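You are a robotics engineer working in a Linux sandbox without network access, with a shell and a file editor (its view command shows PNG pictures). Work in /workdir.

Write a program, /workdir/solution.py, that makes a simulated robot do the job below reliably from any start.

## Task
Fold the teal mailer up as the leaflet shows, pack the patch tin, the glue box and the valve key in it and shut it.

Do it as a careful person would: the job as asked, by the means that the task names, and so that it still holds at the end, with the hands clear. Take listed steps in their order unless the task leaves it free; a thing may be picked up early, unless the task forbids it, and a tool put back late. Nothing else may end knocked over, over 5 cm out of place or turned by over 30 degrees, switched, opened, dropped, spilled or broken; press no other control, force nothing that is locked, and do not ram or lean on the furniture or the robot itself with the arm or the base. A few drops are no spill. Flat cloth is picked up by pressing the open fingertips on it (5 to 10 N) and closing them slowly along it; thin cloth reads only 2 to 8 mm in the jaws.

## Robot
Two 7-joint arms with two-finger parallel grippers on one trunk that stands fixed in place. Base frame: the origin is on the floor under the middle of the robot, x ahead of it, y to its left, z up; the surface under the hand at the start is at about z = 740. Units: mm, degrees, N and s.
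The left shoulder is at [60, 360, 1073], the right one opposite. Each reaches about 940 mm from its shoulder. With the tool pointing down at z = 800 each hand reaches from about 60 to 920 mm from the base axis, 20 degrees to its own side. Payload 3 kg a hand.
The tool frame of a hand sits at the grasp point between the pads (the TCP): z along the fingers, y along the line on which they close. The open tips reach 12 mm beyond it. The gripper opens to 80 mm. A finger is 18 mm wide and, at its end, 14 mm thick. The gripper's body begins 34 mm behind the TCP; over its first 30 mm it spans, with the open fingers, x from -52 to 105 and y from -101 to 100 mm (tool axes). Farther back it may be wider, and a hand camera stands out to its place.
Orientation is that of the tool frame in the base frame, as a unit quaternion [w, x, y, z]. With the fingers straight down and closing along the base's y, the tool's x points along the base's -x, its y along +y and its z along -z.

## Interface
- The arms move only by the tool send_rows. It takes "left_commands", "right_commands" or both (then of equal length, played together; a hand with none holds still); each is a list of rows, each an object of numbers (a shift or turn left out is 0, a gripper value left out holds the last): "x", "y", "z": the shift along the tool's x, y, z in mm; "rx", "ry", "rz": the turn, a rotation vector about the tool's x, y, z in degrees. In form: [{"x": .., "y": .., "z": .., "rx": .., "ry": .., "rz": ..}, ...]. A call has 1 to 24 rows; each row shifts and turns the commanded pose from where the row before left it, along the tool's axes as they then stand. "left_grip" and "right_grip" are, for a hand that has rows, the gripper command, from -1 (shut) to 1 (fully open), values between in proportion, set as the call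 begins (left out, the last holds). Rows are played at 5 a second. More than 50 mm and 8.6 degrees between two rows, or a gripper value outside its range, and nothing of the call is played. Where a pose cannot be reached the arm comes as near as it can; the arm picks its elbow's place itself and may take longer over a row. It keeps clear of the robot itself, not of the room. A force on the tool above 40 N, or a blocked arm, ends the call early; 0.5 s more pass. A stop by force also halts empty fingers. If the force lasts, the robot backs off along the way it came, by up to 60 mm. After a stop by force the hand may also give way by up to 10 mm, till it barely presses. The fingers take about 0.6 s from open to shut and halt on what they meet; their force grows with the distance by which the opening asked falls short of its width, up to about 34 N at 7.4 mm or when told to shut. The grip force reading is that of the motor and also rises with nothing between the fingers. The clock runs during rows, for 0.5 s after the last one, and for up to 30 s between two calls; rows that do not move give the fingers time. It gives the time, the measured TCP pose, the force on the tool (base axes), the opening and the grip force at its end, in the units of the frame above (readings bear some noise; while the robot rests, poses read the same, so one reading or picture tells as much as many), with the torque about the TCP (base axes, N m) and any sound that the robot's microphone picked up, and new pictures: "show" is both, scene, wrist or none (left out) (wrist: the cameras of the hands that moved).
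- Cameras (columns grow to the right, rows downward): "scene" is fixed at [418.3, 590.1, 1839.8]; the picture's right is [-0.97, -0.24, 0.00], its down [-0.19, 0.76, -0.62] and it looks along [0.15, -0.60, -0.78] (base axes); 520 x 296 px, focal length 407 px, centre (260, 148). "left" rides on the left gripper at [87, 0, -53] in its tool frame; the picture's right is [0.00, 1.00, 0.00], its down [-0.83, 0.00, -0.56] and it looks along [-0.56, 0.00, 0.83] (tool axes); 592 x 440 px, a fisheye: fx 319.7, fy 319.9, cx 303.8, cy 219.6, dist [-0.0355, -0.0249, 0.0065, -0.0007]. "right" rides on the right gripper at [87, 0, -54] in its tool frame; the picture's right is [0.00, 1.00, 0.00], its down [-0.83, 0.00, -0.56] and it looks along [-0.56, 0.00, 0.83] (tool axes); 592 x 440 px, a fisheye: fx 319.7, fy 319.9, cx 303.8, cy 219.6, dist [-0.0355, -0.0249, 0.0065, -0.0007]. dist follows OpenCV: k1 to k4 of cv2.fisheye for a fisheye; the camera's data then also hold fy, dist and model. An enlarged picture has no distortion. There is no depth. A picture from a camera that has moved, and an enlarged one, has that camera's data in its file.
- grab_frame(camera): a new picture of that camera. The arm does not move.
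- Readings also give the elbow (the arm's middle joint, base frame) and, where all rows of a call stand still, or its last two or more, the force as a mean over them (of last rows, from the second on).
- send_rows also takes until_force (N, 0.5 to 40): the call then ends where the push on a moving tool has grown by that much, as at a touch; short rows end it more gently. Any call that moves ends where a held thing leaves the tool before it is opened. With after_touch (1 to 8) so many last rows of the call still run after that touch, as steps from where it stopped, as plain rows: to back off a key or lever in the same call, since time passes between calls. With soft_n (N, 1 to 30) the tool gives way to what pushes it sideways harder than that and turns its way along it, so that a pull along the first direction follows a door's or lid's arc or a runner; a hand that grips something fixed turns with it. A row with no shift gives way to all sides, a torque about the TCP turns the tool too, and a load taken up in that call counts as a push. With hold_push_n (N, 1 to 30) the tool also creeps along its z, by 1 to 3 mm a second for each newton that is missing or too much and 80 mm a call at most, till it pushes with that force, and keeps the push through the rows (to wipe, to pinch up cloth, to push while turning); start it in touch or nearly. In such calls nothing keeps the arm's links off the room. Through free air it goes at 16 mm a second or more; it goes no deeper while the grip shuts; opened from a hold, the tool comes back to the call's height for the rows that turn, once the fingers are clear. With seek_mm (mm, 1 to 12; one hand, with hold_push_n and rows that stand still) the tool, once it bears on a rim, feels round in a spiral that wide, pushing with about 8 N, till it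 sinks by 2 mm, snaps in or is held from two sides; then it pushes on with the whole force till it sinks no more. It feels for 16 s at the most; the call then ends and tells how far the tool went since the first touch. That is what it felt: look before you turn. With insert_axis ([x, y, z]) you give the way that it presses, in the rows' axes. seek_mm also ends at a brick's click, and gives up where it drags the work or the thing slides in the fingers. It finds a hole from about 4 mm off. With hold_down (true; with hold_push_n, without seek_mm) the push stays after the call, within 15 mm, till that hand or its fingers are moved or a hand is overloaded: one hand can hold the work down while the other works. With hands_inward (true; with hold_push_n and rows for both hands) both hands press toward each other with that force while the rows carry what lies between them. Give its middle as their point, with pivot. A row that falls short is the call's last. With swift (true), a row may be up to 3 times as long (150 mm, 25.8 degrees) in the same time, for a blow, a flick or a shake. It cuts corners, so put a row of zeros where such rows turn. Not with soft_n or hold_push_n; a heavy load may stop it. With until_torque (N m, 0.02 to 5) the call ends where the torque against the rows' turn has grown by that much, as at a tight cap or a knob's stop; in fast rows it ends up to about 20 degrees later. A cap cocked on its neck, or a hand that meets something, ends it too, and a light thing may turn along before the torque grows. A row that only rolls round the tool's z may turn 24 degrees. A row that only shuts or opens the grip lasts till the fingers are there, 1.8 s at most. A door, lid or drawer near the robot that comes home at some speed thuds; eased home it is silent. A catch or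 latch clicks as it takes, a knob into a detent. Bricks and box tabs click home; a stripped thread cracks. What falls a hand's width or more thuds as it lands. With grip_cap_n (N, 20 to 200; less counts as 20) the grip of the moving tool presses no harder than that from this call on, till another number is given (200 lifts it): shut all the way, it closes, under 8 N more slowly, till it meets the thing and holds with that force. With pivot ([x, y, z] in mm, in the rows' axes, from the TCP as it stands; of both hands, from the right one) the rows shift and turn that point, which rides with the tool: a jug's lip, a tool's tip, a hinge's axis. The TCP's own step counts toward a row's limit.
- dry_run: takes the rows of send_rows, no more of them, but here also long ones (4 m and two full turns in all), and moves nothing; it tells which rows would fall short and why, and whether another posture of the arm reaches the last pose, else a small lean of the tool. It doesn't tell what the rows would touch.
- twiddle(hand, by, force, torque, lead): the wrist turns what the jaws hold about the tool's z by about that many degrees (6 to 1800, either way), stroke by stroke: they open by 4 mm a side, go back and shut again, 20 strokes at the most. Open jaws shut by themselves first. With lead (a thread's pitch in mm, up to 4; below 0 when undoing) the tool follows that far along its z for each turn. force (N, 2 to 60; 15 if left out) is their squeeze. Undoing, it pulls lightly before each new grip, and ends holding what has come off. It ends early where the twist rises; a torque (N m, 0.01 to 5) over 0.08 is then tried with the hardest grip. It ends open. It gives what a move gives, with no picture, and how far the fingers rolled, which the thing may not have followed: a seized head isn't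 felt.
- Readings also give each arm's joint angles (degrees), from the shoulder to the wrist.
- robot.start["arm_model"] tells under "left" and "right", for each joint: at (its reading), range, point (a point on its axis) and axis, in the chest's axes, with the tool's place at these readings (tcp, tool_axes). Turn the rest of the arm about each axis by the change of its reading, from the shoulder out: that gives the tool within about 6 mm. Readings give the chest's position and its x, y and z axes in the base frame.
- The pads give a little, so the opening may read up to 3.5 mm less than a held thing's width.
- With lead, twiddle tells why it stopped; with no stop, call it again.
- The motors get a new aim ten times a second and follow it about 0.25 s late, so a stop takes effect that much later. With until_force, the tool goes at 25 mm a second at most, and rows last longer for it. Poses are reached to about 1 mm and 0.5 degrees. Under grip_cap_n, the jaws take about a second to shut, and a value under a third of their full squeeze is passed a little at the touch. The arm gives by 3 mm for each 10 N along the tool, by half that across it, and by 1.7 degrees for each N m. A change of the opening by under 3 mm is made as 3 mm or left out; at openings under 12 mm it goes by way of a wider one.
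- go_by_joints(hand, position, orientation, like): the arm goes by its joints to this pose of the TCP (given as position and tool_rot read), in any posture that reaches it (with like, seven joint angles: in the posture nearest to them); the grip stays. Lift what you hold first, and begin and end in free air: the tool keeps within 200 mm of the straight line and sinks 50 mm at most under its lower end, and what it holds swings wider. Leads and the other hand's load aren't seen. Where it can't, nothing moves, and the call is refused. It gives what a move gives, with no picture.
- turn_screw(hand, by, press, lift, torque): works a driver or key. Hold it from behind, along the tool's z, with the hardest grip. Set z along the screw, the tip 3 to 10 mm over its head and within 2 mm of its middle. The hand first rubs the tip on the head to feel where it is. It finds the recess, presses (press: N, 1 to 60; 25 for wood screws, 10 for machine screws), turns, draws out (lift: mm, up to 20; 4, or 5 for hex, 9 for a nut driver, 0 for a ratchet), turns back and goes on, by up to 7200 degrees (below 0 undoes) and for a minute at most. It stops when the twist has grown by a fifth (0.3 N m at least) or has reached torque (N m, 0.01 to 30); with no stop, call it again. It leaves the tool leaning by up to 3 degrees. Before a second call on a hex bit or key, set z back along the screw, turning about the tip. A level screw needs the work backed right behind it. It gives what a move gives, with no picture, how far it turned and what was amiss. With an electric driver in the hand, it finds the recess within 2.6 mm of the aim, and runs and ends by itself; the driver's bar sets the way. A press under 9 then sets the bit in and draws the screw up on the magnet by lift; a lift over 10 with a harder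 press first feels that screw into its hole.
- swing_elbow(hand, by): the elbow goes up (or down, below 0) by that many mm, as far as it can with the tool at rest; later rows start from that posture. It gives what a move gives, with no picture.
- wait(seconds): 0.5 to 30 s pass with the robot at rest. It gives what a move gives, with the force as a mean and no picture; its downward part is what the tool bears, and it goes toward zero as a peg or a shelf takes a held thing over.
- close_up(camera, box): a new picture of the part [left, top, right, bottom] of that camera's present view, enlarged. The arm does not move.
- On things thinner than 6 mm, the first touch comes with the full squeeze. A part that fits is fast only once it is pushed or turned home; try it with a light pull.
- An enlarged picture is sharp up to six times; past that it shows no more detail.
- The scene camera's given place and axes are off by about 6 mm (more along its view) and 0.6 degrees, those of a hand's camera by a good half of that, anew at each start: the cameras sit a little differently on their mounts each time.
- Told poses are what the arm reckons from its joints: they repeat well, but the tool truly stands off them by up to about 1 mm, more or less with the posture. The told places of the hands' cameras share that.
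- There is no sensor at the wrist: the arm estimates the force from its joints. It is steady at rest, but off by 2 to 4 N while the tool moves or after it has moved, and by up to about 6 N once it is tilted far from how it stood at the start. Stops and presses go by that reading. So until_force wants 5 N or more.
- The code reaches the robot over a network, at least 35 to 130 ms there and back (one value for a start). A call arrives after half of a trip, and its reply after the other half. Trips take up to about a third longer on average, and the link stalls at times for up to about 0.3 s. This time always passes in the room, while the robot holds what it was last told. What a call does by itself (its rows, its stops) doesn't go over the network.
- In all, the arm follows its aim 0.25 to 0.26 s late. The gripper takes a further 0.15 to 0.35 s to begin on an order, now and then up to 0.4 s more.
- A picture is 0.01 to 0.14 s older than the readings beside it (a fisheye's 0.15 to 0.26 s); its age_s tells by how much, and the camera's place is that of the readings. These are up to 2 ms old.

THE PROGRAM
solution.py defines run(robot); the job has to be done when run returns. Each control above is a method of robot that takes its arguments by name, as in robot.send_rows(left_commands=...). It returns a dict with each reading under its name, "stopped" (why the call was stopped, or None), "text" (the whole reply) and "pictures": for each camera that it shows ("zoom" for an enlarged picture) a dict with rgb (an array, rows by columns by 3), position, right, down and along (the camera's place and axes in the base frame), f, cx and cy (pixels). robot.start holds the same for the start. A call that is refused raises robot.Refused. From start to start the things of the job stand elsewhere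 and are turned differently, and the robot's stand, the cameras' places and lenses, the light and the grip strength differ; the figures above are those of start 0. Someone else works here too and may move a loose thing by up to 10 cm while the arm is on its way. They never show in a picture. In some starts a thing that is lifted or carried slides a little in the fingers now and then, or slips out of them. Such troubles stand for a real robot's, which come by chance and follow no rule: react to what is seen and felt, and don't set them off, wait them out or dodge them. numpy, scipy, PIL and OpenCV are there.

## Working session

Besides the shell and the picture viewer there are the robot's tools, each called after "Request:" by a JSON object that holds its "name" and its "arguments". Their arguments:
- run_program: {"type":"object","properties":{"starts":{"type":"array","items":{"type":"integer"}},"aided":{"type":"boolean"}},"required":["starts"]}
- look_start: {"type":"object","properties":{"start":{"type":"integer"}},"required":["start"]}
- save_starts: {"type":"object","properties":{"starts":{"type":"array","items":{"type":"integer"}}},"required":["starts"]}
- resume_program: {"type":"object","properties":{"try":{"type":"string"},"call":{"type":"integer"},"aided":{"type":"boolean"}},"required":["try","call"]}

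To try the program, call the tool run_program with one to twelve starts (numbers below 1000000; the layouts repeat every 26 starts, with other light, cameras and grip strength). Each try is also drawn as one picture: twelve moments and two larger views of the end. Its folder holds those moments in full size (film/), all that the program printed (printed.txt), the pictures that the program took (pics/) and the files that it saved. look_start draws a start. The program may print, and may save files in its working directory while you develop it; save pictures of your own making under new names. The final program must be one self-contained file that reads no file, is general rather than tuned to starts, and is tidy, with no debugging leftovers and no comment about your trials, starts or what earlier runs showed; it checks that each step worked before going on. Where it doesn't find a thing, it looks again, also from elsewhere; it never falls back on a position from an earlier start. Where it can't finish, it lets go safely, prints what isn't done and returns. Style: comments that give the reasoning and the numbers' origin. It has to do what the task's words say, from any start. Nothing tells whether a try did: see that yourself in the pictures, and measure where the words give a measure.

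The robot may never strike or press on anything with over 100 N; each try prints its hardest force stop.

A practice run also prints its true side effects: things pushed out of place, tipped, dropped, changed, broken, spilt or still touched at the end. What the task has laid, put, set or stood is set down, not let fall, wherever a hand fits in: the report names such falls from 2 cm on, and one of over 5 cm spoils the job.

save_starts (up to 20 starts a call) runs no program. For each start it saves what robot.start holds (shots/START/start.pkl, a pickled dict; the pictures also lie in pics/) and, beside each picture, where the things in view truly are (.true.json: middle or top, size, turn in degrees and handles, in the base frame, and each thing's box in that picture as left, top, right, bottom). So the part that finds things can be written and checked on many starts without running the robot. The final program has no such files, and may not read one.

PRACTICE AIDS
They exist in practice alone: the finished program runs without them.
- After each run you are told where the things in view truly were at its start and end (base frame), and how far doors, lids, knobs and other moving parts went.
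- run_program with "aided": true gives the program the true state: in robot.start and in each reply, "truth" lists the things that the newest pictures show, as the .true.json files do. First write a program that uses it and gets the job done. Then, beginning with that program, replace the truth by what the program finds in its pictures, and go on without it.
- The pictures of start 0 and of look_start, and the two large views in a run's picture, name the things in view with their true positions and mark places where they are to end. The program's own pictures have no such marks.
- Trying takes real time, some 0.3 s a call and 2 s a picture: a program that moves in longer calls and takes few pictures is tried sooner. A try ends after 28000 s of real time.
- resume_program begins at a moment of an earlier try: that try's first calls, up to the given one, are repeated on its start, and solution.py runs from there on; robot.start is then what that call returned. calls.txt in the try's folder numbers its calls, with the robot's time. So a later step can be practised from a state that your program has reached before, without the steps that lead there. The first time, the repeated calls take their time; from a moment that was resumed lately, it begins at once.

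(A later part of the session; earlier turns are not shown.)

```bash
cd /workdir && cmp solution.py final_v2.py && cmp solution.py runs/086_start47/solution.py && echo same && python - <<'EOF'
import glob
from PIL import Image, ImageDraw
ds=sorted(glob.glob('runs/086_*')); W,H=300,250
M=Image.new('RGB',(5*W,4*H))
for k,d in enumerate(ds):
    ps=sorted(glob.glob(d+'/pics/*_right.png'),key=lambda p:int(p.split('/')[-1].split('_')[0]))
    for j,p in enumerate(ps[-2:]):
        im=Image.open(p).convert('RGB').crop((146,40,476,315)).resize((W,H),Image.LANCZOS).point(lambda v:int(255*(v/255)**.7))
        ImageDraw.Draw(im).text((4,4),d.split('_')[-1],fill=(255,0,0)); M.paste(im,(k%5*W,(k//5*2+j)*H))
M.save('pics/end086.png')
EOF
for s in 33 47; do echo == $s; grep -n -i -B1 -A1 "stop" runs/086_start$s/calls.txt | cut -c1-200 | head -8; done; head -3 runs/086_start33/calls.txt
```

```text
same
== 33
== 47
1 0.8 s send_rows
2 4.6 s go_by_joints
3 5.4 s send_rows
```

View /workdir/pics/end086.png

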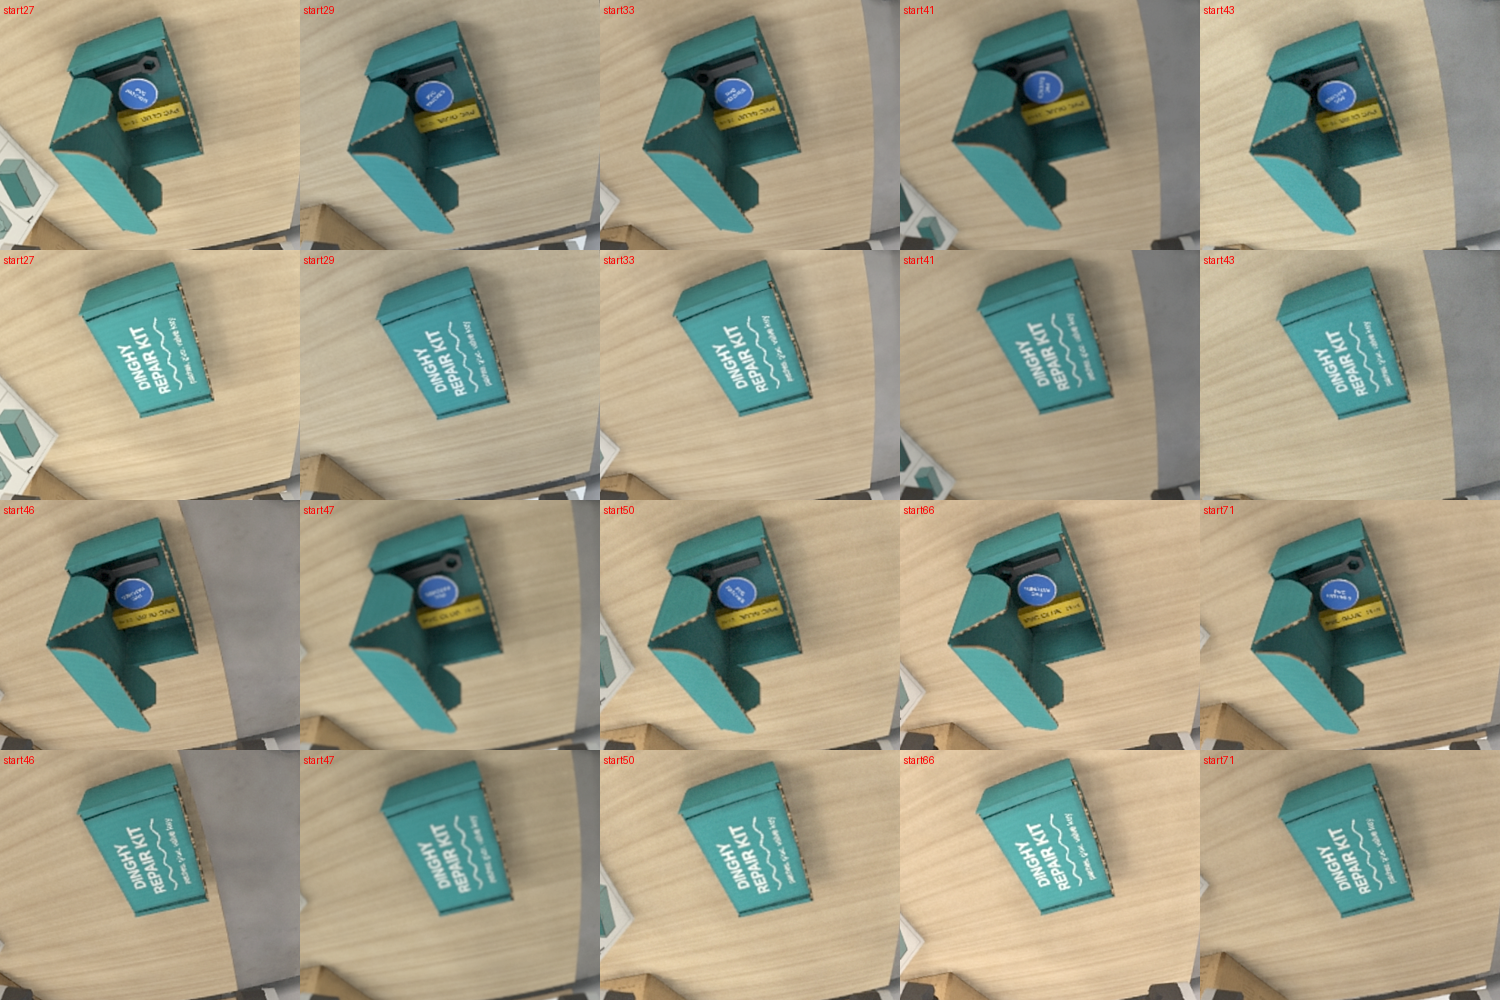

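```bash
cd /workdir && cmp solution.py final_v2.py && echo same && python3 -m py_compile solution.py && wc -l solution.py && grep -n -E "open\(|truth|pickle|np\.load|imread|imwrite" solution.py; ls -d */ | head -30; ls -lt --time-style=full-iso solution.py final_v2.py
```

```text
same
1876 solution.py
__pycache__/
pics/
runs/
shots/
src/
src_073/
src_pre/
src_v1/
src_v2/
start0/
-rw-r--r-- 1 agent agent 92850 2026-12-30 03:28:34.925061024 +0000 final_v2.py
-rw-r--r-- 1 agent agent 92850 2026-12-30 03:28:34.849316537 +0000 solution.py
```

View /workdir/pics/end086.png

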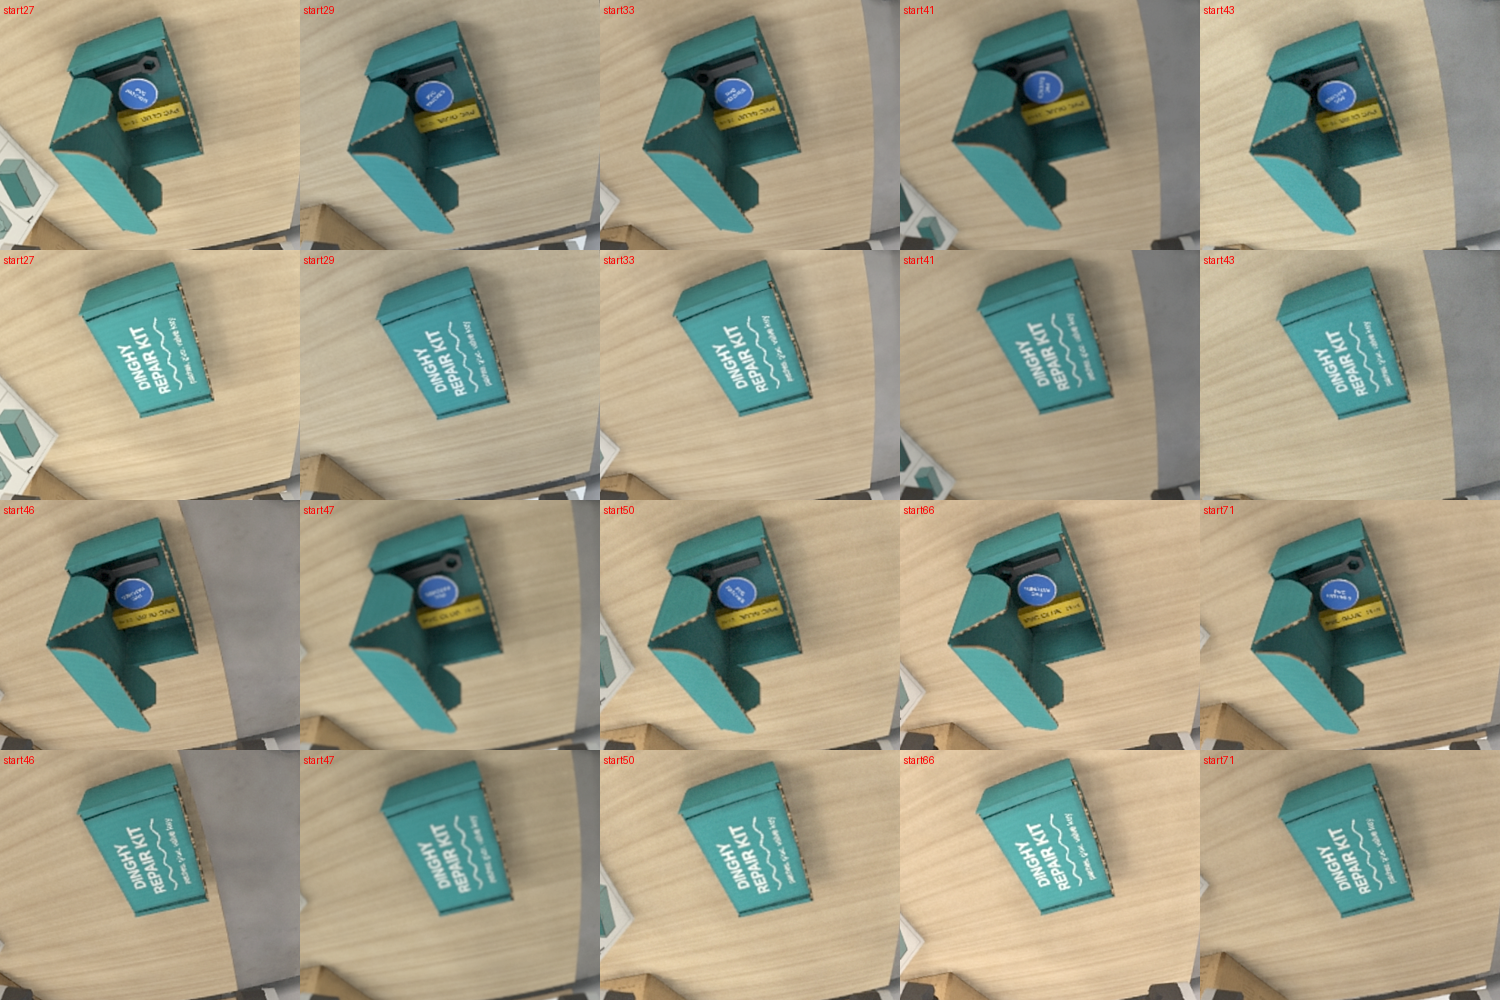

